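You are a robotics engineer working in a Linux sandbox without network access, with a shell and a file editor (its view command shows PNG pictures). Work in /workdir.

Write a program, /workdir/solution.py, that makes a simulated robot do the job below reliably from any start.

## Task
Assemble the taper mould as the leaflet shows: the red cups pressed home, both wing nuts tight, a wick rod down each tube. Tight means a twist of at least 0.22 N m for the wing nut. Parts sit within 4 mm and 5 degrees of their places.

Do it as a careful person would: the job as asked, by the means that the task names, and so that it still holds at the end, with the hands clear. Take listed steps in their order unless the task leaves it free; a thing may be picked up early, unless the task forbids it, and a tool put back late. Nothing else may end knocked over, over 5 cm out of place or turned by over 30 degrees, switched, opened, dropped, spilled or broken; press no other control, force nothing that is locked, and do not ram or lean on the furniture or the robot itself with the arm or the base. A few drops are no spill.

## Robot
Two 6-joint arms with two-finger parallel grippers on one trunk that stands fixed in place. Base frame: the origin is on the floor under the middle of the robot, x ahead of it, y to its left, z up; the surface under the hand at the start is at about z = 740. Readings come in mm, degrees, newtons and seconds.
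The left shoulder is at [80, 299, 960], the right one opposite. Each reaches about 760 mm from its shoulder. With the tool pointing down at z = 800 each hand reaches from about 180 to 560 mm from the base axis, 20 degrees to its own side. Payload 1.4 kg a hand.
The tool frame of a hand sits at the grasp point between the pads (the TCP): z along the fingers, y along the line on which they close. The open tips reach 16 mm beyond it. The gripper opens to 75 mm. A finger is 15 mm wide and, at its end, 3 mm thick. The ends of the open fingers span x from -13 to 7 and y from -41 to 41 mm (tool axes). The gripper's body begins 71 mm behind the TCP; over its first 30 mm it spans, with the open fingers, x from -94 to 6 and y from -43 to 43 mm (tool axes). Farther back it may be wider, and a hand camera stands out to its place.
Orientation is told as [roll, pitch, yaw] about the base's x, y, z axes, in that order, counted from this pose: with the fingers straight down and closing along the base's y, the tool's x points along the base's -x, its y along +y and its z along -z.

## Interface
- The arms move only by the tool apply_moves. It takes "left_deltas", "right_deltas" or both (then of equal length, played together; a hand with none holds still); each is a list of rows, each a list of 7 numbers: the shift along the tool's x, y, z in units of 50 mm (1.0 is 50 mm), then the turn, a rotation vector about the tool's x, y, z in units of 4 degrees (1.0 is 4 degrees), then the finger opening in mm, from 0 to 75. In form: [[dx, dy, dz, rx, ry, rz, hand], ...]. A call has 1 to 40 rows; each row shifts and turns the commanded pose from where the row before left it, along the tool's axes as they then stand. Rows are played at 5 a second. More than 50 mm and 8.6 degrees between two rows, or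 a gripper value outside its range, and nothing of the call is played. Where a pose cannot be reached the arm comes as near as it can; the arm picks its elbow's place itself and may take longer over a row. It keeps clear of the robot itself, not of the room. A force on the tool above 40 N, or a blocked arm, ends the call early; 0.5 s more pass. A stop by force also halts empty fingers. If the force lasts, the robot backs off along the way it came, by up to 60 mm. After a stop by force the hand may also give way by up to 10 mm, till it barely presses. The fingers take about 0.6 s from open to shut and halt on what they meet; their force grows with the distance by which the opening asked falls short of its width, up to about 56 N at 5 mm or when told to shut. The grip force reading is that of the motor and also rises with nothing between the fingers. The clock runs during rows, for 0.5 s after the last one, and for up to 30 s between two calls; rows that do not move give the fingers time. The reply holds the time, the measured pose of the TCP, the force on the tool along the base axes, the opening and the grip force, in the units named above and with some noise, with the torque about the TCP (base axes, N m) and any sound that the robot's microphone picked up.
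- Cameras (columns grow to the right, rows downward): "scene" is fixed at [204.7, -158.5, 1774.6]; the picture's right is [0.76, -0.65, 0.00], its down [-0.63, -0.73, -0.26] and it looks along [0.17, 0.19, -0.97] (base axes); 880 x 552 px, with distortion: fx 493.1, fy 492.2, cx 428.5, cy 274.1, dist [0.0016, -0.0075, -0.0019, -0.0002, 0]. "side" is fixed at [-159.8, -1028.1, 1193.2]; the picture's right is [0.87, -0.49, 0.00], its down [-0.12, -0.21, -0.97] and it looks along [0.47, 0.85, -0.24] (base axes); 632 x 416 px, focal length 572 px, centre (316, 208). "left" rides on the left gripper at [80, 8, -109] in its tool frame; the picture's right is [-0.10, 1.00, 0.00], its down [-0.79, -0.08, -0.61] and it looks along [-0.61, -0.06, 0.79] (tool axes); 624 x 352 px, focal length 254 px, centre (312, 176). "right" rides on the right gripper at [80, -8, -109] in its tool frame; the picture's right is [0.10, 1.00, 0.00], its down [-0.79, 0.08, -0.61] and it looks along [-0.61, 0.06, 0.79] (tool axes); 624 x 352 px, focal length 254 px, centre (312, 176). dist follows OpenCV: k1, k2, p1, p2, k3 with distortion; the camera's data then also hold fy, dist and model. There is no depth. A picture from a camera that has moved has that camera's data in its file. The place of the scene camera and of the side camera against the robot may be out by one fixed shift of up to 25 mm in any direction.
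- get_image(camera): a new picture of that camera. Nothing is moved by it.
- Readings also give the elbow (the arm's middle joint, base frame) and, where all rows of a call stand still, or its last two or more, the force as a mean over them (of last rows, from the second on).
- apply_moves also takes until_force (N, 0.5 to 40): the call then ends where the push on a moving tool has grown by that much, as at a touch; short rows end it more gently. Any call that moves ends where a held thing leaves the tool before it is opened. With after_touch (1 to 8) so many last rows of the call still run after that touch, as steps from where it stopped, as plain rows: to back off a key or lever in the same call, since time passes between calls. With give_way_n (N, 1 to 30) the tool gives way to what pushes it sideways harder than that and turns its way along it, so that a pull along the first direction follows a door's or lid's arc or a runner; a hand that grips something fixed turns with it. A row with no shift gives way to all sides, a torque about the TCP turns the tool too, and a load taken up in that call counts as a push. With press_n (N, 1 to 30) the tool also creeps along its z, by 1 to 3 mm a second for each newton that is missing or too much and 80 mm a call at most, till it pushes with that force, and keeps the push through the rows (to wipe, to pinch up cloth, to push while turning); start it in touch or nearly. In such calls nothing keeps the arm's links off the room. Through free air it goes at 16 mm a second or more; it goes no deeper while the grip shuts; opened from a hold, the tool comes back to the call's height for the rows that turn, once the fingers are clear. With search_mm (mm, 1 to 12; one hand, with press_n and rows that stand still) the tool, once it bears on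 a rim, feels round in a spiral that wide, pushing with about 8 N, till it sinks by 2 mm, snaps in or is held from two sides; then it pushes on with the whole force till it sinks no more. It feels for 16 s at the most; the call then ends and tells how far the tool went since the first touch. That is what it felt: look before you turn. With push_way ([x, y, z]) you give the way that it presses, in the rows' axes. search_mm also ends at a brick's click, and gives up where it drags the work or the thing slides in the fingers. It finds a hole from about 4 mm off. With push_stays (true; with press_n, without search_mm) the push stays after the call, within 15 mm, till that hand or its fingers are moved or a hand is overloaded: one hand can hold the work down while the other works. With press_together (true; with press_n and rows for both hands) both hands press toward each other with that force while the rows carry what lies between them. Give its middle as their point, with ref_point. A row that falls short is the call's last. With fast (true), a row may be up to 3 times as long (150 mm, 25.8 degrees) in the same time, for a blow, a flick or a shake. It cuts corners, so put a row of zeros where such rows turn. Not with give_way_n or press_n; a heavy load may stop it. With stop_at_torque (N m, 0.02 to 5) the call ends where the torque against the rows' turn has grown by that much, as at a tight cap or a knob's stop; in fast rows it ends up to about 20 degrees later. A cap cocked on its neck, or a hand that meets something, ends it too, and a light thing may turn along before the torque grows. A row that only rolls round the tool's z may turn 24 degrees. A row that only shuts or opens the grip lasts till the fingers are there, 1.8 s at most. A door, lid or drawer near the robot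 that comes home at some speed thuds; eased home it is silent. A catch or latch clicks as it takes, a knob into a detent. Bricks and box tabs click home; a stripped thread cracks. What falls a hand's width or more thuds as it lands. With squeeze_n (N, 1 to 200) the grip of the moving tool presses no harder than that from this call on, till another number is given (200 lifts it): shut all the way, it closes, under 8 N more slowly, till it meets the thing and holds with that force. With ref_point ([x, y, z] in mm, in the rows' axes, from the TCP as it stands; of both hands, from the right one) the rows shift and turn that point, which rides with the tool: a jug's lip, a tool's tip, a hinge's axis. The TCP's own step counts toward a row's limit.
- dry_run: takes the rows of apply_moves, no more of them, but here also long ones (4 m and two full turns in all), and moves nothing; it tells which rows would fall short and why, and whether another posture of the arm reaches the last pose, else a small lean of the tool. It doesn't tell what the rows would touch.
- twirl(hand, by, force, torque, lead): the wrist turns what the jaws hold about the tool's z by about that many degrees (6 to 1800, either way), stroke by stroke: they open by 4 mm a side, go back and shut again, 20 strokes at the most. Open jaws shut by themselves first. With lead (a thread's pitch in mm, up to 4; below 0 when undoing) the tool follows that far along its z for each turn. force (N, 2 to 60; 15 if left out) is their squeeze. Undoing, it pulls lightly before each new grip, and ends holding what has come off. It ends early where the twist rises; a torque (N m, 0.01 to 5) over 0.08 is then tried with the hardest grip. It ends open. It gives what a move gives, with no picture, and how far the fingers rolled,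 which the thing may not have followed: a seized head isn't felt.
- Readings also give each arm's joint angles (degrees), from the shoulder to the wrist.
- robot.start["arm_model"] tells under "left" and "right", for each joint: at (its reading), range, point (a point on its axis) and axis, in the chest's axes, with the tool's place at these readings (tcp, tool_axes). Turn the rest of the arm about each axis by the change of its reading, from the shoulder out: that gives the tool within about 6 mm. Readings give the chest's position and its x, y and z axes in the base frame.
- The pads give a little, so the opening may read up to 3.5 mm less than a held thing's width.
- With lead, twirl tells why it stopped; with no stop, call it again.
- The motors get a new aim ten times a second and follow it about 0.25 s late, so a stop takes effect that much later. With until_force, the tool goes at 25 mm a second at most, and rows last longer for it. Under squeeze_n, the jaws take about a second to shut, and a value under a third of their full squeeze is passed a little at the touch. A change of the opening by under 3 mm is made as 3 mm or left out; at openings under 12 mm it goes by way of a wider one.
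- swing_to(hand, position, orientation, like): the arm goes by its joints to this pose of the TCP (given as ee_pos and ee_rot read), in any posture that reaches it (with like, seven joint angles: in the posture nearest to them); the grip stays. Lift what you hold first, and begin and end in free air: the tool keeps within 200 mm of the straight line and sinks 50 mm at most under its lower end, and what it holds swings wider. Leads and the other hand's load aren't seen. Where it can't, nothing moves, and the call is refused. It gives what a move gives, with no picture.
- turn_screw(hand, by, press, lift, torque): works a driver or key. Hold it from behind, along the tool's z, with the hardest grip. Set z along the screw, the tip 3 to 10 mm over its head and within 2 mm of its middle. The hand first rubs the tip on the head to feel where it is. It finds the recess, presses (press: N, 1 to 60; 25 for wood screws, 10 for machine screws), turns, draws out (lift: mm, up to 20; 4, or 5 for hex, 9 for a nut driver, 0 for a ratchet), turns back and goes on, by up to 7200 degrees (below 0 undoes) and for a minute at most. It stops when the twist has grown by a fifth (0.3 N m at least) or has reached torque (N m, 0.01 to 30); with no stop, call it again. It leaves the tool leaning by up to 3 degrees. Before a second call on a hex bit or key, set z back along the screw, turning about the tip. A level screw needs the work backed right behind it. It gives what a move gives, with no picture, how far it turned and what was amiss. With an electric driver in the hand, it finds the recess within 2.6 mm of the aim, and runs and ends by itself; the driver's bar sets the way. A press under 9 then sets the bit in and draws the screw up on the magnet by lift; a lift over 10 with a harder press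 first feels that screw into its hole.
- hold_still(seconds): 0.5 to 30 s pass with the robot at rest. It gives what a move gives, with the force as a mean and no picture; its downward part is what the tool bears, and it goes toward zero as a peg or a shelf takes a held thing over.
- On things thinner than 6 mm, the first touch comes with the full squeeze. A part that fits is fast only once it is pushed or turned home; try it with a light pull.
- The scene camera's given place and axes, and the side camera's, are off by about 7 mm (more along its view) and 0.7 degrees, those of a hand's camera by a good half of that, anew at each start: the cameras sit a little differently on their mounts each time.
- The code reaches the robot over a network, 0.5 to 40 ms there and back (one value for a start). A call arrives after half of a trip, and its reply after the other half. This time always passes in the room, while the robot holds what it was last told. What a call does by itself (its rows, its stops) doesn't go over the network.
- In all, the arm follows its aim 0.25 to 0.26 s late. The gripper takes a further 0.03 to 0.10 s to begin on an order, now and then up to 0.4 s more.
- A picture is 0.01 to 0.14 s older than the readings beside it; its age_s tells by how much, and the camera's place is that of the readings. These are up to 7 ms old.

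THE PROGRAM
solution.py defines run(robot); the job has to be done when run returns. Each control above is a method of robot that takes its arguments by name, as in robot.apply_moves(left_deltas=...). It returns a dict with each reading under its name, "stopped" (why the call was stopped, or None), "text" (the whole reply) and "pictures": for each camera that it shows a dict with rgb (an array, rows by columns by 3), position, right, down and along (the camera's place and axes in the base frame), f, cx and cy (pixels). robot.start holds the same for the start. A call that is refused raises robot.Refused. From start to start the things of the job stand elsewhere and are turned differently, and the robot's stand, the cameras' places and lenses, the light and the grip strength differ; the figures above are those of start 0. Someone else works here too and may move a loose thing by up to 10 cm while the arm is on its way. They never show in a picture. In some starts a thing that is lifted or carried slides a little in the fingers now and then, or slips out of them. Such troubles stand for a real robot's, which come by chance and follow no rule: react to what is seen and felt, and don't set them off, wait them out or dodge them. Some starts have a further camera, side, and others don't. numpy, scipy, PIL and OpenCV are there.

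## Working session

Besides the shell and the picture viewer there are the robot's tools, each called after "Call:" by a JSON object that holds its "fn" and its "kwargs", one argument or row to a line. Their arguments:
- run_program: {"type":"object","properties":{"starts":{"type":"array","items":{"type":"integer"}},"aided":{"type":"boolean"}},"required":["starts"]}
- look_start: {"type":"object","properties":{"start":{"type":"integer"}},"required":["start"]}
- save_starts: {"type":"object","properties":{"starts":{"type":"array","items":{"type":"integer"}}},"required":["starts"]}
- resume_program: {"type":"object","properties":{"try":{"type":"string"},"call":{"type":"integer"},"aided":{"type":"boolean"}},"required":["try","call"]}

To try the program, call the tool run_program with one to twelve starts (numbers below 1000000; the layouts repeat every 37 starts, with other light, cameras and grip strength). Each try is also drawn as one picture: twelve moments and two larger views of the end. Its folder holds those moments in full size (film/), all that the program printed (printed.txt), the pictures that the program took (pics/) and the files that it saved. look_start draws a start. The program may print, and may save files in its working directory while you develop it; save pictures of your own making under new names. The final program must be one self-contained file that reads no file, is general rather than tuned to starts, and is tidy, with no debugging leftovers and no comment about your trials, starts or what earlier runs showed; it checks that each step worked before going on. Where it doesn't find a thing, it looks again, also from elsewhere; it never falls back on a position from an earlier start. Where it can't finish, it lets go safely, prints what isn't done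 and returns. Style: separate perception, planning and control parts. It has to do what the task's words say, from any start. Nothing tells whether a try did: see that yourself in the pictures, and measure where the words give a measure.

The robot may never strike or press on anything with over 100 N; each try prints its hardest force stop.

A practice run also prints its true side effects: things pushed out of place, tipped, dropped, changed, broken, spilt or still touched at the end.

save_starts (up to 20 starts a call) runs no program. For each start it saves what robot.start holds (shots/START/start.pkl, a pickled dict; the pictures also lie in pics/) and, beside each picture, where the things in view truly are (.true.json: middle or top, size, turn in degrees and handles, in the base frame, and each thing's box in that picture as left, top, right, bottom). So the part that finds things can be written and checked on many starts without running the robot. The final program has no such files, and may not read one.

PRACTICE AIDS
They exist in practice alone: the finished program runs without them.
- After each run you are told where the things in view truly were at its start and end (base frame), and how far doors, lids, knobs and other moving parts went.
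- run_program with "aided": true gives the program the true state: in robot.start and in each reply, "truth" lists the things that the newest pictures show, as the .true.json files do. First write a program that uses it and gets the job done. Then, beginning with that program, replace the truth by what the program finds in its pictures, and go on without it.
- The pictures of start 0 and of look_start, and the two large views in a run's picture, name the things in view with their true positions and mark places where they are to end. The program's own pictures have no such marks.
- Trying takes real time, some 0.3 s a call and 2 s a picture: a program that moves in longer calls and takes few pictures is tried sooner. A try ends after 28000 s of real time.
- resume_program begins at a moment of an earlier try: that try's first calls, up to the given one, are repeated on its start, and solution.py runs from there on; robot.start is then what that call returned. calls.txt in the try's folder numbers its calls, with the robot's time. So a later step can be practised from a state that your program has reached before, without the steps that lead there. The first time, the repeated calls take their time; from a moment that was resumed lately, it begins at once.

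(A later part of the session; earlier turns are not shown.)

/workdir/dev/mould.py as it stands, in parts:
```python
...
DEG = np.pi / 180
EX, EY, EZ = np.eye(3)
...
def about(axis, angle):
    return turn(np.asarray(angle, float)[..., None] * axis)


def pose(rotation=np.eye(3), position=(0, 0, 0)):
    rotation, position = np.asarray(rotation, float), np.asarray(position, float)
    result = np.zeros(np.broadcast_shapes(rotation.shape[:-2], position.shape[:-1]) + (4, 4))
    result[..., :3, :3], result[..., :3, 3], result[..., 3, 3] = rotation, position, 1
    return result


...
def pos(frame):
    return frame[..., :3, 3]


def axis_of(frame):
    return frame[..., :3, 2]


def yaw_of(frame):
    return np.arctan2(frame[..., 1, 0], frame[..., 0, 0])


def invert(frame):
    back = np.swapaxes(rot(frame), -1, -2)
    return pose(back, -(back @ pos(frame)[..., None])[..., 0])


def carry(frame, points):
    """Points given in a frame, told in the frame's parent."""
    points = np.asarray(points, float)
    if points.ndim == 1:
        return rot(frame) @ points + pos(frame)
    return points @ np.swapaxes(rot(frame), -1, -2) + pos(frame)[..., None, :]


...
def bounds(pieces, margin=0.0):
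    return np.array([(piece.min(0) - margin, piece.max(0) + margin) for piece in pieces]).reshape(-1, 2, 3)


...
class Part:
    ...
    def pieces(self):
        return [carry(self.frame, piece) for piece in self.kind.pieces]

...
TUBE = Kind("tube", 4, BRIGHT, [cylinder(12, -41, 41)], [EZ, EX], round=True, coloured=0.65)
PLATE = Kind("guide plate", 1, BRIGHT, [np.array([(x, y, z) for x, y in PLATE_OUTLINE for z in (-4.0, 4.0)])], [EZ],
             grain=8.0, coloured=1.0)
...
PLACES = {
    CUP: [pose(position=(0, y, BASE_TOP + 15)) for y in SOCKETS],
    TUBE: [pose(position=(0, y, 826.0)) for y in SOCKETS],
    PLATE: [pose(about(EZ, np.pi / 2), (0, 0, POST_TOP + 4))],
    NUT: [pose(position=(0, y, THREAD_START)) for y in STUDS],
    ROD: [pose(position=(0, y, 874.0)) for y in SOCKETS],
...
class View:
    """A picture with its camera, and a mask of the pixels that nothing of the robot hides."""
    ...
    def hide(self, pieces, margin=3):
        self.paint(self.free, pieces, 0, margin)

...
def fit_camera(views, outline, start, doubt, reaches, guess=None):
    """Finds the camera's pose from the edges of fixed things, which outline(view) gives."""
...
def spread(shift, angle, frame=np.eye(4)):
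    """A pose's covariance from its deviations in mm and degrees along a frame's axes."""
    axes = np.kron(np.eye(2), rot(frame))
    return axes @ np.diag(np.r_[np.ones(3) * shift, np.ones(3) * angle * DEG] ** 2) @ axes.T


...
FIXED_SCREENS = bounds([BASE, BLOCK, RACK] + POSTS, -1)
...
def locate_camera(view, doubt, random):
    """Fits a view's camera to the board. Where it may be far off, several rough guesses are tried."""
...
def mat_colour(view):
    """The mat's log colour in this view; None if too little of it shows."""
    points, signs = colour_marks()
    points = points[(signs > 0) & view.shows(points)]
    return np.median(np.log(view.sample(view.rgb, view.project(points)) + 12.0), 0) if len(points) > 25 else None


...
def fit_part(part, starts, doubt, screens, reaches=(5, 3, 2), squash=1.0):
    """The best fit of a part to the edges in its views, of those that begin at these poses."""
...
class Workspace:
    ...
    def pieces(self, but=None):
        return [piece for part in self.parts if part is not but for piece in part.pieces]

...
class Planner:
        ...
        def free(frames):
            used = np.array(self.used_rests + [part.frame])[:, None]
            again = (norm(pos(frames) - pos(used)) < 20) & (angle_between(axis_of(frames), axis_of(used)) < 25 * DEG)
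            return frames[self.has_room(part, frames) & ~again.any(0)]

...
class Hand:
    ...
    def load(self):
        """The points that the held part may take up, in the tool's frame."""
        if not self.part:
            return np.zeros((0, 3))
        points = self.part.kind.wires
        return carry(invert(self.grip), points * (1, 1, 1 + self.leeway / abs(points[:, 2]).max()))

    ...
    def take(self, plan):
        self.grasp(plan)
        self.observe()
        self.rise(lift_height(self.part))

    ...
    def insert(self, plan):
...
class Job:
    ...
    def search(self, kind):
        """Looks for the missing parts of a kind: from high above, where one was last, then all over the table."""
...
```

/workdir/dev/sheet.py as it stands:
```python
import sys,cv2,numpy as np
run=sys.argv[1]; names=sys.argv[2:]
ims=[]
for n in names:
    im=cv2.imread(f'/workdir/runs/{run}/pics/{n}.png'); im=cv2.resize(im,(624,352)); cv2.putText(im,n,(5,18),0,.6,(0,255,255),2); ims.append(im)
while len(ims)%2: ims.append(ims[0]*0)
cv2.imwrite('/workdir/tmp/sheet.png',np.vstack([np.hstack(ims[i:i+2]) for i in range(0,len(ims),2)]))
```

```bash
cd /workdir/dev; cat src/g_workspace.py; sed -n 95,236p src/m_arm.py; sed -n 210,250p src/i_plans.py
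```

```text
# ======================================================================================================
# Perception: what is known of the table
# ======================================================================================================

SEATED = 0.6  # the share of its outline that a rod or a nut shows at least when it sits right
MOST_ROD_TURN = 3.5 * DEG
ON_THE_THREAD = np.outer(np.linspace(THREAD_END - THREAD_START, 0, 4), EZ)
ON_THE_RIM = 6.5 * heading(np.arange(8) * np.pi / 4) + 7.3 * EZ
COCKED = pose(about(EZ, np.arange(24) * 30 * DEG) @ about(EX, np.repeat([30, 50], 12) * DEG), 5 * EZ)


class Interrupted(Exception):
    """A step didn't go as planned."""


class Workspace:
    """The parts that lie about or sit in the mould, kept up to date from every picture."""

    def __init__(self, board, random):
        self.random, self.platform = random, carry(invert(board), PLATFORM)
        self.parts, self.held, self.leaflet, self.views, self.mat_colours = [], None, None, [], {}
        self.lost = {kind: MAT_TOP * EZ for kind in KINDS}  # where to begin a search that is due
        self.sought = None  # the kind that is being searched for

    def loose(self, kind):
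        return [part for part in self.parts if part.kind is kind and part.place is None]

    def mounted(self, kind):
        return {part.place: part for part in self.parts if part.kind is kind and part.place is not None}

    def slack(self):
        return [part for part in self.parts if part.slack]

    def free_places(self, kind):
        return [place for place in range(kind.count) if place not in self.mounted(kind)]

    def missing(self, kind):
        return sum(part.kind is kind and not part.doubtful for part in self.parts + [self.held] if part) < kind.count

    def lose(self, part):
        self.lost[part.kind] = part.middle
        if part in self.parts:
            self.parts.remove(part)

    def pieces(self, but=None):
        return [piece for part in self.parts if part is not but for piece in part.pieces]

    def pieces_in_mould(self):
        return [piece for part in self.parts if part.place is not None for piece in part.pieces]

    def screens(self, but=None):
        return np.r_[FIXED_SCREENS, bounds(self.pieces(but), -1)]

    def prepare(self, view, camera):
        """Readies a view for judging colours. Tells whether that worked."""
        colour = mat_colour(view)
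        view.mat_colour = self.mat_colours[camera] = self.mat_colours.get(camera) if colour is None else colour
        if view.mat_colour is not None and self.leaflet is None:
            self.leaflet = find_leaflet(view)
        view.hide((self.leaflet or []) + [self.platform], 4)
        return view.mat_colour is not None

    def disturb(self, part):
        """Forgets the pictures so far, as a part may have moved since."""
        self.views, part.views, part.sharp = [], [], False

    def take_in(self, view):
        """Drops the parts that a new view belies, and adds those that it shows besides."""
        self.views = self.views[-15:] + [view]
        for part in [part for part in self.parts if part.place is None]:
            share, quality = evidence(view, part, self.screens(part))
            if share > 0.5 and quality < 0.5 and outline_share(view, part, self.screens(part)) > 0.36:
                quality = 0.5
            closest = all(view.scale(part.middle) > 1.2 * other.scale(part.middle) for other in part.views)
            if share > 0.6 and quality < (0.5 if closest else 0.4 if view.scale(part.middle) > 1.1 else 0.15):
                self.lose(part)
            elif share > 0.5 and quality > 0.4:
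                self._add_view(part, view)
        self._find_mounted(view)
        self._consider(Part(PLATE, resting_plate()), view)
        for frame in standing_rods(view):
            self._consider(Part(ROD, frame), view)
        for kind in KINDS:
            if self._expects(kind):
                self._seek(kind, view)
        for frame in standing_tubes(view):
            self._consider(Part(TUBE, frame), view)

    def _expects(self, kind):
        """Whether a further part of a kind may lie about. One that seems to be known may yet prove a mistake."""
        held = self.held is not None and self.held.kind is kind
        return self.missing(kind) if kind is PLATE else len(self.mounted(kind)) + held < kind.count

    def _seek(self, kind, view):
        tried, area = [], SEARCH_AREA if kind is self.sought else WORK_AREA
        for _ in range(10):
            known = self.pieces() + POSTS + [BASE, BLOCK] * (kind in (TUBE, PLATE))
            fresh = [pixel for pixel in blobs(view, kind, known, area) if all(norm(pixel - old) > 3 for old in tried)]
            if not fresh:
                return
            tried.append(fresh[0])
            frame = search_pose(kind, [view], pos(view.camera), view.ray(fresh[0]), self.screens(), self.random)
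            self._consider(Part(kind, frame), view)

    def _consider(self, part, view):
        if not self._expects(part.kind) or any(norm(other.middle - part.middle) < 20 for other in self.parts):
            return
        screens = self.screens()
        share, quality = evidence(view, part, screens)
        if share > 0.35 and quality > 0.5 and (part.kind is not PLATE or outline_share(view, part, screens) > 0.3):
            for other in self.views:
                share, quality = evidence(other, part, screens)
                if other is view or (share > 0.5 and quality > 0.4):
                    self._add_view(part, other)
            turn_top_up(part)
            self.parts.append(part)

    @staticmethod
    def _add_view(part, view):
        """Keeps the three views that tell most: close ones, and those from other sides."""
        left, part.views, part.sharp = part.views + [view], [], False
        while left and len(part.views) < 3:
            def worth(candidate):
                apart = [angle_between(pos(candidate.camera) - part.middle, pos(kept.camera) - part.middle)
                         for kept in part.views]
                return candidate.scale(part.middle) * (0.4 + min(apart + [0.6]))
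            part.views.append(left.pop(int(np.argmax([worth(candidate) for candidate in left]))))

    def _fit_seated(self, part, seats, views):
        """The best fit of a nut or a rod at any turn and at one of these offsets from its place."""
        screens, points = self.screens(part), pos(PLACES[part.kind][part.place]) + seats
        frames = pose(about(EZ, np.arange(0, 180, 5) * DEG)[:, None], points).reshape(-1, 4, 4)
        scores = sum(Patch(view, part.kind, part.middle, screens).scores(frames) for view in views)
        doubt = spread((0.6, 0.6, 1.5), (1, 1, 5))
        return fit_part(Part(part.kind, part.frame, views), frames[np.argsort(-scores)[:12]], doubt, screens)

    def _shown_in_place(self, part, view):
        """How much of a mounted part a view should show, and how well its colour and its outline do show there.

        Takes note of how a nut or a rod is turned, how high a nut stands, and how a cup or a rod has caught on a rim.
        """
        screens = self.screens(part)
        if part.kind is CUP and not part.fast and view.shows(part.middle):
            seated = replace(part, frame=PLACES[CUP][part.place], views=[view])
            cocked = fit_part(seated, seated.frame @ COCKED, spread((3, 3, 1.5), 10), screens)
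            part.frame = cocked.frame if cocked.share > outline_share(view, seated, screens) + 0.22 else seated.frame
        if part.kind in (NUT, ROD) and view.shows(part.middle):
            place, views = pos(PLACES[part.kind][part.place]), part.views[-2:] + [view]
            if part.kind is NUT:
                fit = self._fit_seated(part, ON_THE_THREAD, [view])
                place = np.r_[place[:2], np.clip(pos(fit.frame)[2], THREAD_END, THREAD_START)]
            else:
                fit, caught = (self._fit_seated(part, seats, views) for seats in (np.zeros((1, 3)), ON_THE_RIM))
                if caught.share > fit.share + 0.1:
                    fit, place = caught, pos(caught.frame)
                part.views, part.sharp = views, True
            part.frame = aligned(part.kind, pose(about(EZ, yaw_of(fit.frame)), place), part.frame)
        return *evidence(view, part, screens), outline_share(view, part, screens)

    def confirm(self, part, view):
        """Checks in a view that a part sits in its place, and that the flag of a rod stands crosswise."""
        part.checked = False
        share, quality, outline = (0, 0, 0) if view is None else self._shown_in_place(part, view)
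        if share > 0.3:
            if quality < 0.2 and outline < 0.3:
                self.lose(part)
                raise Interrupted(f"the {part.kind.name} isn't in its place")
            turned = part.kind is ROD and part.fast and abs(np.sin(yaw_of(part.frame))) > np.sin(MOST_ROD_TURN)
            caught = part.kind in (CUP, ROD) and norm(pos(part.frame) - pos(PLACES[part.kind][part.place])) > 3
            loose = part.kind is ROD or (part.kind is NUT and pos(part.frame)[2] > THREAD_START - 3)
            part.checked = not (turned or caught or (loose and outline < SEATED))
            part.doubts = 0 if part.checked else part.doubts + 1

    def _find_mounted(self, view):
        """Looks in their places for missing parts of the kind whose turn it is."""
        for kind in [kind for kind in ORDER if self.free_places(kind)][:1]:
            for place in self.free_places(kind):
                part = Part(kind, PLACES[kind][place], place=place, checked=True)
                if (self.missing(kind) or kind is ROD) and view.shows(part.middle) and view.scale(part.middle) > 0.7:
                    share, quality, outline = self._shown_in_place(part, view)
                    if share > (0.3 if kind is PLATE else 0.55) and min(quality, outline) > 0.55:
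                        self.parts.append(part)

    def sharpen(self, part):
        """Finds a loose part's pose as well as its views allow."""
        kind, screens, before = part.kind, self.screens(part), part.frame
        if part.sharp or not part.views or part not in self.parts:
            return
        if stands(part, ROD):
            starts, doubt = [pose(swing(axis_of(before), EZ) @ rot(before), pos(before))], spread(2, (0.2, 0.2, 10))
        else:
            starts = [before] if stands(part, TUBE) or kind is PLATE else self._likely_poses(part, screens)
            resting = unrest(kind, starts[0]) < {NUT: 0, ROD: 3.5}.get(kind, 9) * DEG
            starts = [lowered(kind, levelled(kind, starts[0]))] if resting else starts
            doubt = spread((3, 3, 0.3), (0.2, 0.2, 8)) if resting else spread((2, 2, 1.5), 8)
        if kind is TUBE and not stands(part, TUBE):
            starts = [fit_lying_tube(part, starts + [before], screens)]
        fit = fit_part(part, [aligned(kind, start, before) for start in starts], doubt, screens)
        part.frame, part.sharp, part.clarity = aligned(kind, fit.frame, before), True, fit.found / max(fit.sought, 30)
        if kind is CUP:
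            turn_top_up(part)
        self.parts = [other for other in self.parts
                      if other is part or other not in self.loose(kind) or other.overlap(part) < 0.3]

    def clearest(self, kind):
        """The loose parts of a kind, their poses sharpened. Of too many, the least clear ones are left out."""
        for part in self.loose(kind):
            self.sharpen(part)
        return sorted(self.loose(kind), key=lambda part: -part.clarity)[:len(self.free_places(kind))]

    def _likely_poses(self, part, screens):
        """The pose that suits the colours best; for a nut, also the best one for each way that it can rest."""
        eye = pos(part.views[0].camera)
        return [search_pose(part.kind, part.views, eye, part.middle - eye, screens, self.random, rests)
                for rests in [None] + [NUT.rests[:1], NUT.rests[1:2], NUT.rests[2:]] * (part.kind is NUT)]
    def anchor(self):
        """Tells the robot the present pose outright, so that the rows start from a known one. In free air only."""
        frame = shoulder_frame(self.side) @ forward(self.joints)
        joints = self.joints
        try:
            self._read(self.robot.swing_to(hand=self.side, position=pos(frame).tolist(),
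                                           orientation=pose_angles(frame).tolist(), like=self.angles.tolist()))
        except self.robot.Refused:
            return
        self.command, self.command_known, self.rows_played = joints, not self.reply["stopped"], 0
        self.bias = np.clip(self.bias, -MOST_BIAS / 2, MOST_BIAS / 2)

    def paced(self, path, speed):
        """Rows along a path of joint vectors, eased at both ends, at about this many mm for each row."""
        path = np.r_[self.command[None], path]
        frames = forward(path)
        steps = difference(frames[1:], frames[:-1])
        lengths = np.max([norm(steps[:, :3]), 290 * norm(steps[:, 3:]), 290 * abs(np.diff(path, axis=0)).max(1)], 0)
        run = np.r_[0, np.cumsum(lengths + 1e-6)]
        count = int(run[-1] / speed) + 2
        pace = np.minimum(1, np.minimum(np.arange(count) + 1, count - np.arange(count)) / 2.5)
        stations = np.cumsum(pace) / pace.sum() * run[-1]
        return np.stack([np.interp(stations, run, column) for column in path.T], 1)

    def follow(self, path, speed=30.0, opening=None, **options):
        """Moves along a path of joint readings, leading each joint by what its friction holds it back."""
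        path = np.r_[self.joints[None], path]
        lead, leads = self.lags - self.bias, []
        for step in np.diff(path, axis=0):
            lead = np.clip(lead + 3 * step, -JOINT_DRAG, JOINT_DRAG)
            leads.append(lead)
        return self.play(self.paced(path[1:] + self.bias + leads, speed), opening, **options)

    def shake(self, path, rocking=SHAKE):
        """Rocks the joints as they go along a path, less and less at its end, so that friction leaves them there."""
        swings = np.r_[np.full(len(path) - 1, 1.6), np.linspace(1.6, 0.6, 7), 0]
        path = np.r_[path, [path[-1]] * 7]
        return self.play(path + (swings * (-1.0) ** np.arange(len(swings))[::-1])[:, None] * rocking)

    def creep(self, tools, point=(0, 0, 0), weight=0.0):
        """Shakes along poses near the present one. The first joint, whose play is the worst, stays where it is.

        The others make up for it at a point that rides with the tool, and bear down on it with a weight (N).
        Gives the readings that they aimed at.
        """
        joints = self.model.solve(tools)[0]
        slopes = jacobian(self.joints, point) * np.repeat([1, 40], 3)[:, None]
        lack = joints[:, 0] - self.joints[0] - self.model.play(self.lags)[0]
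        joints[:, 1:] += lack[:, None] * np.linalg.lstsq(slopes[:, 1:], slopes[:, 0], rcond=None)[0]
        commands = np.c_[np.full(len(joints), self.command[0]), (joints + self.bias)[:, 1:]]
        check(self.shake(commands + self.yielding(-weight * EZ, point), SHAKE * (np.arange(6) > 0)))
        return joints[-1]

    def miss(self, goal, point):
        return norm((carry(self.tool, point) - carry(goal, point)) * (1, 1, 0.5))

    def settle(self, goal, point=(0, 0, 0), tolerance=0.6, tries=4):
        """Brings a point that rides with the tool to its place at the goal pose."""
        for attempt in range(tries):
            aimed = self.model.solve(goal)[0]
            if attempt == 0 and abs(aimed[0] - self.joints[0]) > 0.25 * DEG:
                check(self.shake((aimed + self.bias)[None]))
            else:
                aimed = self.creep(goal[None], point)
            if self.miss(goal, point) > MOST_MISS:
                raise Interrupted("something is in the hand's way")
            self.bias[1:] += (aimed - self.joints)[1:] * (0.6 if attempt == 0 else 0.4)
            self.bias = np.clip(self.bias, -MOST_BIAS, MOST_BIAS)
            if self.miss(goal, point) < tolerance:
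                break

    def sink(self, goal, point=(0, 0, 0), step=2.5):
        """Creeps straight down to a pose."""
        height = max(pos(self.tool)[2] - pos(goal)[2], 0)
        heights = np.linspace(height, 0, int(height / step) + 2)[1:]
        self.creep(shifted(goal, heights[:, None] * EZ), point)

    def dip(self, goal, point, depth):
        """Swings a point of the tool down through its place at a pose, from this far above it to as far below.

        The shoulder alone does it, since one joint keeps to its way better than several do.
        """
        fall = rot(self.model.shoulder()) @ jacobian(self.joints, point)[:3, 1]
        self.settle(shifted(goal, depth * fall / fall[2]), point, tries=3)
        angle = (carry(goal, point)[2] - carry(self.tool, point)[2] - depth) / fall[2] + JOINT_DRAG[1]
        check(self.play(self.command + np.outer(np.r_[1:7, 6] / 6 * angle, np.arange(6) == 1)))

    def line(self, goal):
        """The joint readings along a straight way of the tool, as far as the arm can follow it."""
        step = difference(goal, self.tool)
        count = int(max(norm(step[:3]), 290 * norm(step[3:])) / 8) + 1
        path, _, stretch = self.model.solve(blend(self.tool, goal, np.arange(count + 1) / count))
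        possible = (self.within_range(path) == path).all(1) & (stretch > 0)
        return path[1:max(np.argmin(np.r_[True, possible[1:], False]), 2)]

    def yielding(self, force, point):
        """How far the command has to lead the joints for a point that rides with the tool to exert this force."""
        return force @ rot(self.model.shoulder()) @ jacobian(self.joints, point)[:3] / JOINT_STIFFNESS

    def push(self, force, point, aslant=0.0):
        """Pushes down with a point of the tool for a moment; a little outward too, where that spares the wrist.

        Gives the reason if the robot stopped the push.
        """
        shoulder = self.model.shoulder()
        lever = carry(self.tool, point) - carry(shoulder, chain(self.model.true_joints(self.joints))[0][3])
        outward = unit((pos(self.tool) - pos(shoulder)) * (1, 1, 0))
        way = np.clip(lever @ outward / -lever[2], 0, aslant) * outward - EZ
        return self.play(self.command + PULSE[:, None] * self.yielding(force * way, point))

    def heard(self, sound):
        """Whether a sound came since it was last asked for."""
        came, self.sounds = sound in self.sounds, self.sounds.replace(sound, "")
        return came

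    def picture(self):
        """A view of the hand's camera, with the hand itself hidden, placed by what is known of the arm."""
        picture = self.robot.get_image(camera=self.side)["pictures"][self.side]
        view = View(picture)
        if self.width > WIDE_OPEN - 1 and len(self.model.seat_sightings) < 6:
            fit = locate_seat(picture, self.model.nominal_seat)
            if fit.share > 0.6:
                self.model.learn_seat(fit.frame, fit.information)
        view.camera = self.model.seat()
        view.hide(finger_pieces(self.width), 5)
        view.hide(HAND_BODY, 16)
        view.camera = self.model.camera(self.joints, self.lags)
        return view

    def locate(self, view):
        """Finds from the board where the camera of the latest view truly was. Tells whether that is known well."""
        doubt = self.model.camera_doubt(self.joints, self.lags)
        fit = locate_camera(view, doubt, self.random)
        if fit.surprise > 60 or fit.found < 0.45 * fit.sought - 8:
            fit = max(fit, locate_camera(view, doubt + spread(12, 3), self.random), key=lambda f: f.found)
            if fit.found < max(100, 0.65 * fit.sought):
                return False
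        if fit.found < np.clip(0.7 * fit.sought, 20, 50):
            return np.trace(doubt[:3, :3]) < 4 ** 2
        self.model.learn(self.joints, self.lags, fit.frame, fit.information)
        view.camera = fit.frame
        return True
            if due.any():
                way = shifted(tools[due], np.array([0, 0.4, 1])[:, None, None] * rise * EZ)
                joints = inverse(invert(model.shoulder()) @ way)[0]
                wide = arm_balls(model, joints, openings[due])
                shut = arm_balls(model, joints[:2], np.maximum(openings[due] - 2.3 * FINGER_ROOM, 0))
                gaps = obstacles.gaps(np.r_[wide, shut], at_work=True).min(0)
                costs[due] += crowding(gaps if target is None else np.minimum(gaps, target.gaps(wide).min(0)))
                checked |= due
        costs[~checked] = np.inf
        return costs.min(0), costs.argmin(0)

    def takings(self, side, part, grips, obstacles):
        """The cost of taking a part with each grip, and the tool's poses for it.

        Either end of a lying tube may become its top. The fingers may come askew to the flag of a standing rod;
        they turn it as they shut.
        """
        kind, frame = part.kind, part.frame
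        if kind.round and part.tilt > 3 * DEG:
            frame = pose(about(EZ, np.arctan2(frame[1, 2], frame[0, 2])) @ about(EY, part.tilt), pos(frame))
        turns = spins(kind, free=stands(part, ROD)) if grips is GRIPS[kind] else (invert(frame) @ part.frame)[None]
        if kind is TUBE and not stands(part, TUBE):
            turns = np.r_[turns, turns @ pose(about(EX, np.pi))]
        tools = (frame @ turns)[:, None] @ grips.tools
        skew = np.arcsin(abs(tools[..., 2, 1]).clip(0, 1))
        costs = np.where(skew < 40 * DEG, (skew / (25 * DEG)) ** 2 + (slant(tools) / (45 * DEG)) ** 2, np.inf)
        if stands(part, ROD):
            askew = abs(turns[:, 1, :1]) * np.where(abs(grips.tools[:, 1, 1]) > 0.5, 1, 10)
            costs += np.where(askew < 0.8, 2 * askew ** 2, np.inf)
        sizes, best = widths(kind, turns[:, None] @ grips.tools), (np.full(len(grips.costs), np.inf), 0)
        target = None if kind is PLATE else Obstacles(part.pieces, [])
        for room, penalty in ROOMS:
            if best[0].min() > LAST_RESORT:
                rated = self.rate(side, tools, sizes + 2 * room, lift_height(part), obstacles,
                                  costs + grips.costs + penalty, target=target)
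                best = np.minimum(best[0], rated[0]), np.where(rated[0] < best[0], rated[1], best[1])
        return best[0], tools[best[1], np.arange(len(grips.costs))]

    def fittings(self, side, kind, place, grips, obstacles):
        """The cost of putting a part into its place with each grip, and the part's poses for it."""
        goals = PLACES[kind][place] @ spins(kind, free=kind is NUT)
```

```bash
cd /workdir/dev; grep -n "^def \|^class \|    def " src/a_geometry.py src/c_kinematics.py src/d_edges.py src/e_board.py | cut -d: -f3-; sed -n '/^class View/,/def project/p' src/d_edges.py; sed -n '/^def locate_camera/,/^def /p' src/e_board.py; cat ../runs/038_start183/pics/360_right.json; sed -n 1,94p src/m_arm.py
```

```text
def norm(v):
def unit(v):
def angle_between(a, b):
def turn(vector):
def turn_vector(matrix):
def about(axis, angle):
def pose(rotation=np.eye(3), position=(0, 0, 0)):
def rot(frame):
def pos(frame):
def axis_of(frame):
def yaw_of(frame):
def invert(frame):
def carry(frame, points):
def shifted(frame, shift):
def nudged(frame, step):
def difference(a, b):
def blend(a, b, share):
def swing(a, b):
def heading(angle):
def grid(*axes):
def corners(low, high):
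def shoulder_frame(side):
def read_pose(position, angles):
def pose_angles(frame):
def read_joints(side, angles):
def chain(joints):
def forward(joints):
def inverse(tool):
def jacobian(joints, point=(0, 0, 0)):
def shifting(joints, shift):
def gravity_torques(joints):
class ArmModel:
    def __init__(self, shoulder, camera_seat):
    def shoulder(self, values=None):
    def seat(self, values=None):
    def play(self, lags, values=None):
    def true_joints(self, joints, lags=0.0, values=None):
    def tool(self, joints, lags=0.0, values=None):
    def camera(self, joints, lags, values=None):
    def solve(self, tool, refinements=4):
    def _camera_slopes(self, joints, lags):
    def _unexplained(self, joints, lags):
    def camera_doubt(self, joints, lags):
    def learn_seat(self, seat, information):
    def learn(self, joints, lags, camera, information):
    def _refit(self):
def screened(points, eyes, screens):
class View:
    def __init__(self, picture, frame=np.eye(4)):
    def depth(self, points):
    def scale(self, points):
    def _lens_shift(self, flat):
    def lens_shift_at(self, pixel):
    def project(self, points):
    def ray(self, pixels):
    def at_height(self, pixels, height):
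    def sample(self, image, pixels):
    def shows_pixels(self, pixels):
    def shows(self, points):
    def behind(self, points, screens):
    def paint(self, image, pieces, value, margin=0):
    def hide(self, pieces, margin=3):
    def cue(self, contrast, blur=0.0):
def path_edges(points, contrast, spacing, trim=0.0):
def circle_edges(centre, radius, contrast, count=24):
def moved_edges(frame, edges):
def silhouette_edges(view, pieces, contrast, spacing=2.5):
def search_edges(view, edges, reach):
class Fit:
    def share(self):
def fit_pose(views, outline, start, doubt, reaches, guess=None):
def edge_equations(frame, view, local_points, pixels, normals):
def fit_camera(views, outline, start, doubt, reaches, guess=None):
def spread(shift, angle, frame=np.eye(4)):
def box_edges(view, box, contrast, spacing, near_level):
def board_edges(view):
def colour_marks():
def greenness(view, blur):
def likely_cameras(view, cameras, count):
def locate_camera(view, doubt, random):
def find_board(picture):
def finger_edges(view):
def locate_seat(picture, seat):
class View:
    """A picture with its camera, and a mask of the pixels that nothing of the robot hides."""

    def __init__(self, picture, frame=np.eye(4)):
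        self.rgb = picture["rgb"]
        self.focal = np.array([picture["f"], picture.get("fy", picture["f"])])
        self.centre = np.array([picture["cx"], picture["cy"]]) - 0.5
        self.distortion = picture.get("dist")
        u, _, vt = np.linalg.svd(np.stack([picture["right"], picture["down"], picture["along"]], 1))
        self.camera = frame @ pose(u @ vt, picture["position"])
        self.size = np.array(self.rgb.shape[1::-1])
        self.free = np.ones(self.rgb.shape[:2], np.uint8)
        self.mat_colour, self.likenesses = None, {}

    def depth(self, points):
        return (points - pos(self.camera)) @ axis_of(self.camera)

    def scale(self, points):
        """Pixels for each mm at these points."""
        return self.focal[0] / np.maximum(self.depth(points), 1)

    def _lens_shift(self, flat):
        if self.distortion is None:
            return 0
        k1, k2, p1, p2, k3 = self.distortion
        a, b = flat[..., 0], flat[..., 1]
        r2 = np.minimum(a * a + b * b, 2)
        slant = np.stack([2 * p1 * a * b + p2 * (r2 + 2 * a * a), p1 * (r2 + 2 * b * b) + 2 * p2 * a * b], -1)
        return flat * (r2 * (k1 + r2 * (k2 + r2 * k3)))[..., None] + slant

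    def lens_shift_at(self, pixel):
        return self._lens_shift((pixel - self.centre) / self.focal) * self.focal

    def project(self, points):
def locate_camera(view, doubt, random):
    """Fits a view's camera to the board. Where it may be far off, several rough guesses are tried."""
    start = view.camera
    blur = view.focal[0] * np.sqrt(np.trace(doubt[:3, :3]) / 200 ** 2 + np.trace(doubt[3:, 3:]))
    if blur < 5:
        fits = [fit_camera([view], board_edges, start, doubt, (8, 4, 3) if blur > 1.5 else (4, 3))]
    else:
        samples = nudged(start, random.multivariate_normal(np.zeros(6), doubt, 2000))
        fits = [fit_camera([view], board_edges, start, doubt, (24, 16, 10, 6, 3, 3), guess)
                for guess in [start, *likely_cameras(view, samples, 4)]]
    view.camera = start
    return max(fits, key=lambda fit: fit.found - fit.surprise)


def find_board(picture):
{"position": [556.9, -183.0, 900.7], "right": [-0.9934, -0.1075, -0.0415], "down": [-0.0796, 0.3795, 0.9217], "along": [-0.0834, 0.9189, -0.3856], "f": 254.5, "cx": 312.0, "cy": 176.0, "age_s": 0.035}# ======================================================================================================
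# Control: one arm
# ======================================================================================================

JOINT_STIFFNESS = np.array([80, 80, 80, 10, 10, 10]) * 1e3
JOINT_DRAG = np.array([0.25, 0.7, 0.6, 0.45, 0.42, 0.44]) * DEG
MOST_BIAS, END_MARGIN, MOST_MISS = 1.2 * DEG, 1.0 * DEG, 12.0
ROWS_PER_CALL = 40
MOST_ROWS = 300  # after which the small errors of rows may have added up
ROW_UNITS = np.repeat([50, 4 * DEG], 3)
ROW_GRAIN = np.repeat([0.1, 0.01 * DEG], 3)  # rows in whole steps of this are followed exactly
SHAKE = JOINT_DRAG * (1.6, 1, -1, 1, 1, 1)
PULSE = np.array([0.25, 0.5, 0.7, 0.85, 1, 1, 0.75, 0.5, 0.25, 0])


def check(stopped):
    if stopped:
        raise Interrupted(stopped)


def within_row_limits(start, commands):
    """The joint vectors, with further ones between those that lie too far apart for one row."""
    while True:
        starts = np.r_[start[None], commands[:-1]]
        steps = difference(forward(commands), forward(starts))
        counts = np.maximum(norm(steps[:, :3]) / 48, norm(steps[:, 3:]) / (8.4 * DEG)).astype(int) + 1
        if counts.max() == 1:
            return commands
        commands = np.concatenate([np.linspace(a, b, count + 1)[1:] for a, b, count in zip(starts, commands, counts)])


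class Arm:
    """Moves one arm by its joints, keeps track of what it was last told, and learns where it truly is."""

    def __init__(self, robot, side, board, random):
        self.robot, self.side, self.random, self.sounds = robot, side, random, ""
        self._read(robot.start)
        self.command, self.command_known, self.rows_played = self.joints, False, 0
        self.opening, self.bias = WIDE_OPEN, np.zeros(6)
        picture = robot.start["pictures"][side]
        seat = invert(shoulder_frame(side) @ forward(self.joints)) @ View(picture).camera
        self.model = ArmModel(invert(board) @ shoulder_frame(side), seat)

    def _read(self, reply):
        def reading(name):
            return np.array(reply[f"{self.side}_{name}"], float)

        joints = read_joints(self.side, reading("joint angles"))
        reported = invert(shoulder_frame(self.side)) @ read_pose(reading("ee_pos"), reading("ee_rot"))
        weights = 1 / np.r_[np.full(3, 0.12), np.full(3, 0.08 * DEG)]
        slopes, gap = jacobian(joints) * weights[:, None], difference(reported, forward(joints)) * weights
        self.joints = joints + np.linalg.solve(slopes.T @ slopes + np.eye(6) / (0.07 * DEG) ** 2, slopes.T @ gap)
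        self.moment, self.angles = reading("moment"), reading("joint angles")
        self.width, self.reply = float(reading("gripper_width")), reply
        self.sounds += " ".join(line for line in reply["text"].splitlines() if line.startswith("heard"))

    @property
    def lags(self):
        return self.command - self.joints

    @property
    def tool(self):
        return self.model.tool(self.joints, self.lags)

    def within_range(self, joints):
        """The nearest joint readings at which no joint, as read or as it truly stands, is at its end."""
        errors = self.model.true_joints(joints) - joints
        return np.clip(joints, JOINT_LOW + END_MARGIN - errors.clip(max=0), JOINT_HIGH - END_MARGIN - errors.clip(0))

    def play(self, commands, opening=None, **options):
        """Plays one row for each commanded joint vector. Gives the reason if the robot stopped it early."""
        self.opening = self.opening if opening is None else float(np.clip(opening, 0, WIDE_OPEN))
        commands = within_row_limits(self.command, self.within_range(np.array(commands)))
        for first in range(0, len(commands), ROWS_PER_CALL):
            rows, frame = [], forward(self.command)
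            for goal in forward(commands[first:first + ROWS_PER_CALL]):
                step = (difference(invert(frame) @ goal, np.eye(4)) / ROW_GRAIN).round() * ROW_GRAIN
                frame = frame @ nudged(np.eye(4), step)
                rows.append([*(step / ROW_UNITS).tolist(), self.opening])
            try:
                self._read(self.robot.apply_moves(**{f"{self.side}_deltas": rows}, **options))
            except self.robot.Refused as refusal:
                return str(refusal)
            self.command, self.rows_played = inverse(frame)[0], self.rows_played + len(rows)
            if self.reply["stopped"]:
                self.command, self.command_known = self.joints, False
                return self.reply["stopped"]
            if "out of reach" in self.reply["text"]:
                self.command, self.command_known = self.joints + self.bias, False
        return None

    def rest(self, rows=1, opening=None, **options):
        return self.play([self.command] * rows, opening, **options)
```

```bash
cd /workdir/dev; cat > off.py <<'EOF'
"""offline views from a run's pics"""
import json,sys,os
sys.path.insert(0,'/workdir/dev')
from mould import *
np.set_printoptions(precision=1,suppress=True,linewidth=200)
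def pic(run,name):
    p=f'/workdir/runs/{run}/pics/{name}'; d=json.load(open(p+'.json')); d['rgb']=cv2.imread(p+'.png')[...,::-1].copy(); return d
def located(run,name,base,hold=None):
    rng=np.random.default_rng(0); d=pic(run,name); v=View(d,invert(pose(position=np.r_[base,0])))
    read=v.camera
    if 'scene' in name:
        v.camera=fit_camera([v],board_edges,v.camera,spread(20,1.5),(10,6,3,3)).frame
    else:
        v.free[235:,130:500]=0; v.free[140:,200:420]=0
        v.hide([carry(PLACES[TUBE][i],TUBE.pieces[0]) for i in range(4)],1)
        f=locate_camera(v,spread(15,4),rng); v.camera=f.frame; v.fit=f
    v.mat_colour=mat_colour(v); v.read=read
    return v
EOF
cat > t92.py <<'EOF'
from off import *
run='038_start183'; base=(460,-20)
V={n:located(run,n,base) for n in ('360_right','362_right','367_left','369_left','373_right','375_right','377_right','379_right')}
for n,v in V.items(): print(n,v.fit.found,v.fit.sought,pos(v.camera))
scr=np.r_[FIXED_SCREENS,bounds([carry(PLACES[TUBE][i],TUBE.pieces[0]) for i in range(4)],-1)]
for names in (('360_right','362_right','367_left','369_left'),('373_right','375_right','377_right','379_right')):
  P=Part(PLATE,None,[V[n] for n in names])
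  starts=[pose(about(EY,t*DEG)@about(EZ,np.pi/2),(x,0,z)) for x in(62,68,74,80) for t,z in((0,757),(-18,764),(18,764),(0,771))]
  f=fit_part(P,starts,spread(6,6),scr,(9,5,3,2)); print(f.found,f.sought,pos(f.frame),axis_of(f.frame)*100,yaw_of(f.frame)/DEG)
EOF
OMP_NUM_THREADS=1 python3 t92.py; cd ..; python3 dev/sheet.py 038_start183 332_right 334_right 339_right 348_left 353_right 358_right 375_right 377_right
```

```text
360_right 77 109 [  98.6 -160.4  903.5]
362_right 45 89 [  98.  -157.6  852.5]
367_left 108 150 [-23.  25. 995.]
369_left 104 148 [ 39.9 144.4 947.6]
373_right 111 133 [ -39.3 -109.7  973.4]
375_right 102 129 [  33.2 -163.2  969.3]
377_right 68 97 [  90.9 -138.9  907.9]
379_right 54 85 [  98.2 -137.7  859.9]
91 387 [ 84.6  -2.7 768.8] [ 1.   6.4 99.8] 88.3918515752486
117 395 [ 85.2  -0.9 766.1] [-20.3   0.7  97.9] 91.61592451031213
```

View /workdir/tmp/sheet.png

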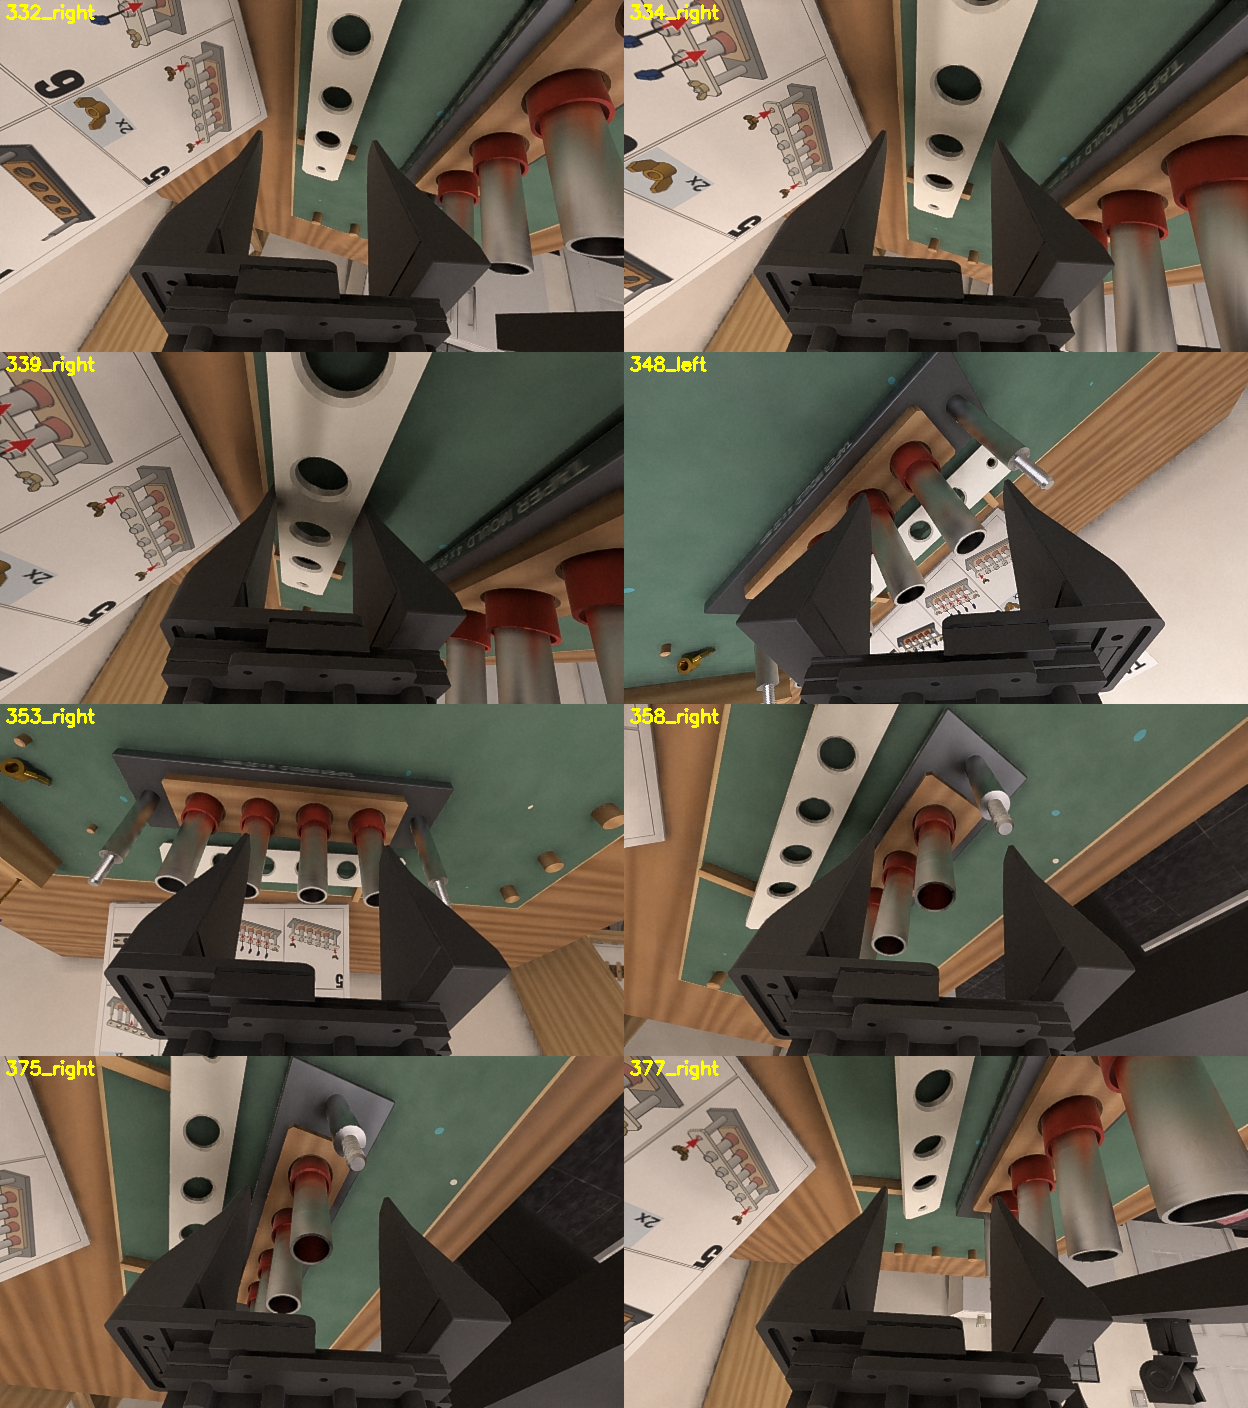

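```bash
cd /workdir; for f in runs/0{25,26,28,30,33,34,35,37}_start*/log.txt; do [ -f $f ] || continue; python3 - $f <<'EOF'
import sys,re
L=open(sys.argv[1]).read().split('\n')
for i,l in enumerate(L):
    if '!!' in l and 'left the tool' in l:
        took=[m for m in L[:i] if ' took ' in m][-1]; take=[m for m in L[:i] if 'TAKE' in m][-1]
        kind=take.split()[4]
        if kind=='nut': continue
        lose=next((m for m in L[i:i+8] if 'LOSE' in m),'')
        nxt=next((m for m in L[i:] if 'TAKE' in m and kind in m),'')
        f=lambda m:(re.search(r'\[.*?\] tilt \d+',m) or [''])[0]
        print(sys.argv[1][5:17],kind,'dt',int(l.split()[1])-int(took.split()[1]),re.search(r'row \d+',l)[0],'| from',f(take),'| lost',f(lose),'| next',f(nxt))
EOF
done
```

```text
025_start114 cup dt 3 row 3 | from [-119.1 -103.9  768. ] tilt 0 | lost [-100.2  -93.8  801.2] tilt 0 | next [-113.7 -106.4  768. ] tilt 0
025_start127 rod dt 58 row 1 | from [  0.  -26.  827.7] tilt 0 | lost  | next [  0.  -26.  827.7] tilt 0
025_start145 rod dt 9 row 5 | from [ -96.6 -318.2  809.3] tilt 1 | lost [-119.8 -137.3  822.4] tilt 1 | next [ -24.4 -319.5  810.1] tilt 2
025_start146 cup dt 8 row 26 | from [-174.4  260.7  755.3] tilt 90 | lost [-82.   34.3 805.2] tilt 40 | next [-64.8  63.2 768. ] tilt 0
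025_start146 tube dt 3 row 6 | from [121.7 377.6 793.8] tilt 0 | lost [135.9 272.9 854. ] tilt 0 | next [131.4 333.  794. ] tilt 0
026_start114 cup dt 2 row 5 | from [-60.3 255.4 768. ] tilt 0 | lost [-65.3 256.1 797.2] tilt 0 | next [-66.3 255.6 768. ] tilt 0
026_start115 cup dt 3 row 1 | from [-80.8  19.  767.8] tilt 0 | lost [-82.4  18.1 799.4] tilt 0 | next [-83.9  16.5 768. ] tilt 0
026_start135 rod dt 6 row 12 | from [-150.  -211.6  755.8] tilt 90 | lost [ -54.7 -125.9  862.3] tilt 48 | next [  73.2 -405.9  755.8] tilt 90
026_start135 rod dt 58 row 8 | from [-114.2   17.4  755.8] tilt 90 | lost [ -4.6 -73.  840.6] tilt 2 | next [  43.9 -319.7  809.1] tilt 0
028_start126 tube dt 2 row 1 | from [-193.9  217.7  751.5] tilt 90 | lost [-191.2  218.5  783.6] tilt 91 | next [-221.  307.  752.] tilt 90
028_start134 tube dt 5 row 5 | from [158.  228.  793.5] tilt 0 | lost [136.1 157.9 859.6] tilt 2 | next [151.3 226.8 794. ] tilt 0
028_start134 tube dt 4 row 8 | from [-89.7 208.9 765. ] tilt 90 | lost [-70.7 156.  838.1] tilt 68 | next [-55.  161.2 765. ] tilt 90
028_start134 plate dt 184 row 7 | from [126.6   0.  770.8] tilt 0 | lost [  3.7  -3.3 878.9] tilt 1 | next 
028_start137 rod dt 1 row 7 | from [ -25.6 -321.2  809.2] tilt 0 | lost [ -25.3 -321.1  858.8] tilt 0 | next [ -26.  -319.6  809.9] tilt 0
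028_start139 cup dt 3 row 5 | from [-138.   222.8  767.5] tilt 0 | lost [-137.9  223.3  794.9] tilt 1 | next [-90.9 -26.  767.8] tilt 0
028_start139 cup dt 3 row 1 | from [-138.   222.8  767.5] tilt 0 | lost [-137.9  223.3  794.9] tilt 1 | next [-90.9 -26.  767.8] tilt 0
028_start139 tube dt 2 row 5 | from [-104.8  179.   765. ] tilt 90 | lost [-101.6  180.8  792.2] tilt 89 | next [-109.6  187.4  765. ] tilt 90
028_start139 plate dt 5 row 7 | from [114.2   2.1 770.9] tilt 0 | lost [ 49.3   1.8 901.2] tilt 0 | next [ 88.7  23.7 770.9] tilt 0
030_start123 cup dt 5 row 9 | from [-120.1  135.8  768. ] tilt 0 | lost [-89.  122.4 842.2] tilt 0 | next [-106.7  127.2  768. ] tilt 0
030_start134 tube dt 2 row 5 | from [-192.   334.5  751.8] tilt 90 | lost [-190.6  334.4  782.6] tilt 90 | next [-188.9  330.6  765. ] tilt 90
030_start134 plate dt 19 row 3 | from [-120.4   74.2  757. ] tilt 0 | lost [ -0.8  -0.6 877. ] tilt 0 | next [  77.6 -129.5  781. ] tilt 0
030_start141 cup dt 5 row 6 | from [-71.8 118.1 767.9] tilt 0 | lost [-44.3  84.  855.2] tilt 0 | next [-71.8 112.5 768. ] tilt 0
030_start141 cup dt 6 row 6 | from [-71.8 112.5 768. ] tilt 0 | lost [-93.2 125.2 797.9] tilt 0 | next [-75.7 112.2 768. ] tilt 0
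034_start128 cup dt 4 row 9 | from [-115.    94.5  767.9] tilt 0 | lost [-32.1 -29.8 866.3] tilt 0 | next [-82.2  43.7 768. ] tilt 0
034_start135 tube dt 5 row 12 | from [-192.   416.2  751.8] tilt 90 | lost [-113.4  365.1  844.4] tilt 78 | next [-106.   532.2  752. ] tilt 90
035_start149 rod dt 419 row 1 | from [  0.  -78.  827.7] tilt 0 | lost  | next [  43.9 -319.6  809.4] tilt 0
035_start150 rod dt 2 row 6 | from [ 117.3 -319.8  808.2] tilt 0 | lost [ 119.1 -320.4  852.8] tilt 0 | next [ 116.9 -317.6  809.1] tilt 0
037_start160 cup dt 5 row 7 | from [155.2 364.9 767.9] tilt 0 | lost [108.3 238.  845.9] tilt 7 | next [124.2 285.8 768. ] tilt 0
037_start169 cup dt 8 row 9 | from [ 62.1 344.  767.6] tilt 0 | lost [ 68.2 183.9 865.5] tilt 1 | next [ 72.8 270.4 768. ] tilt 0
```

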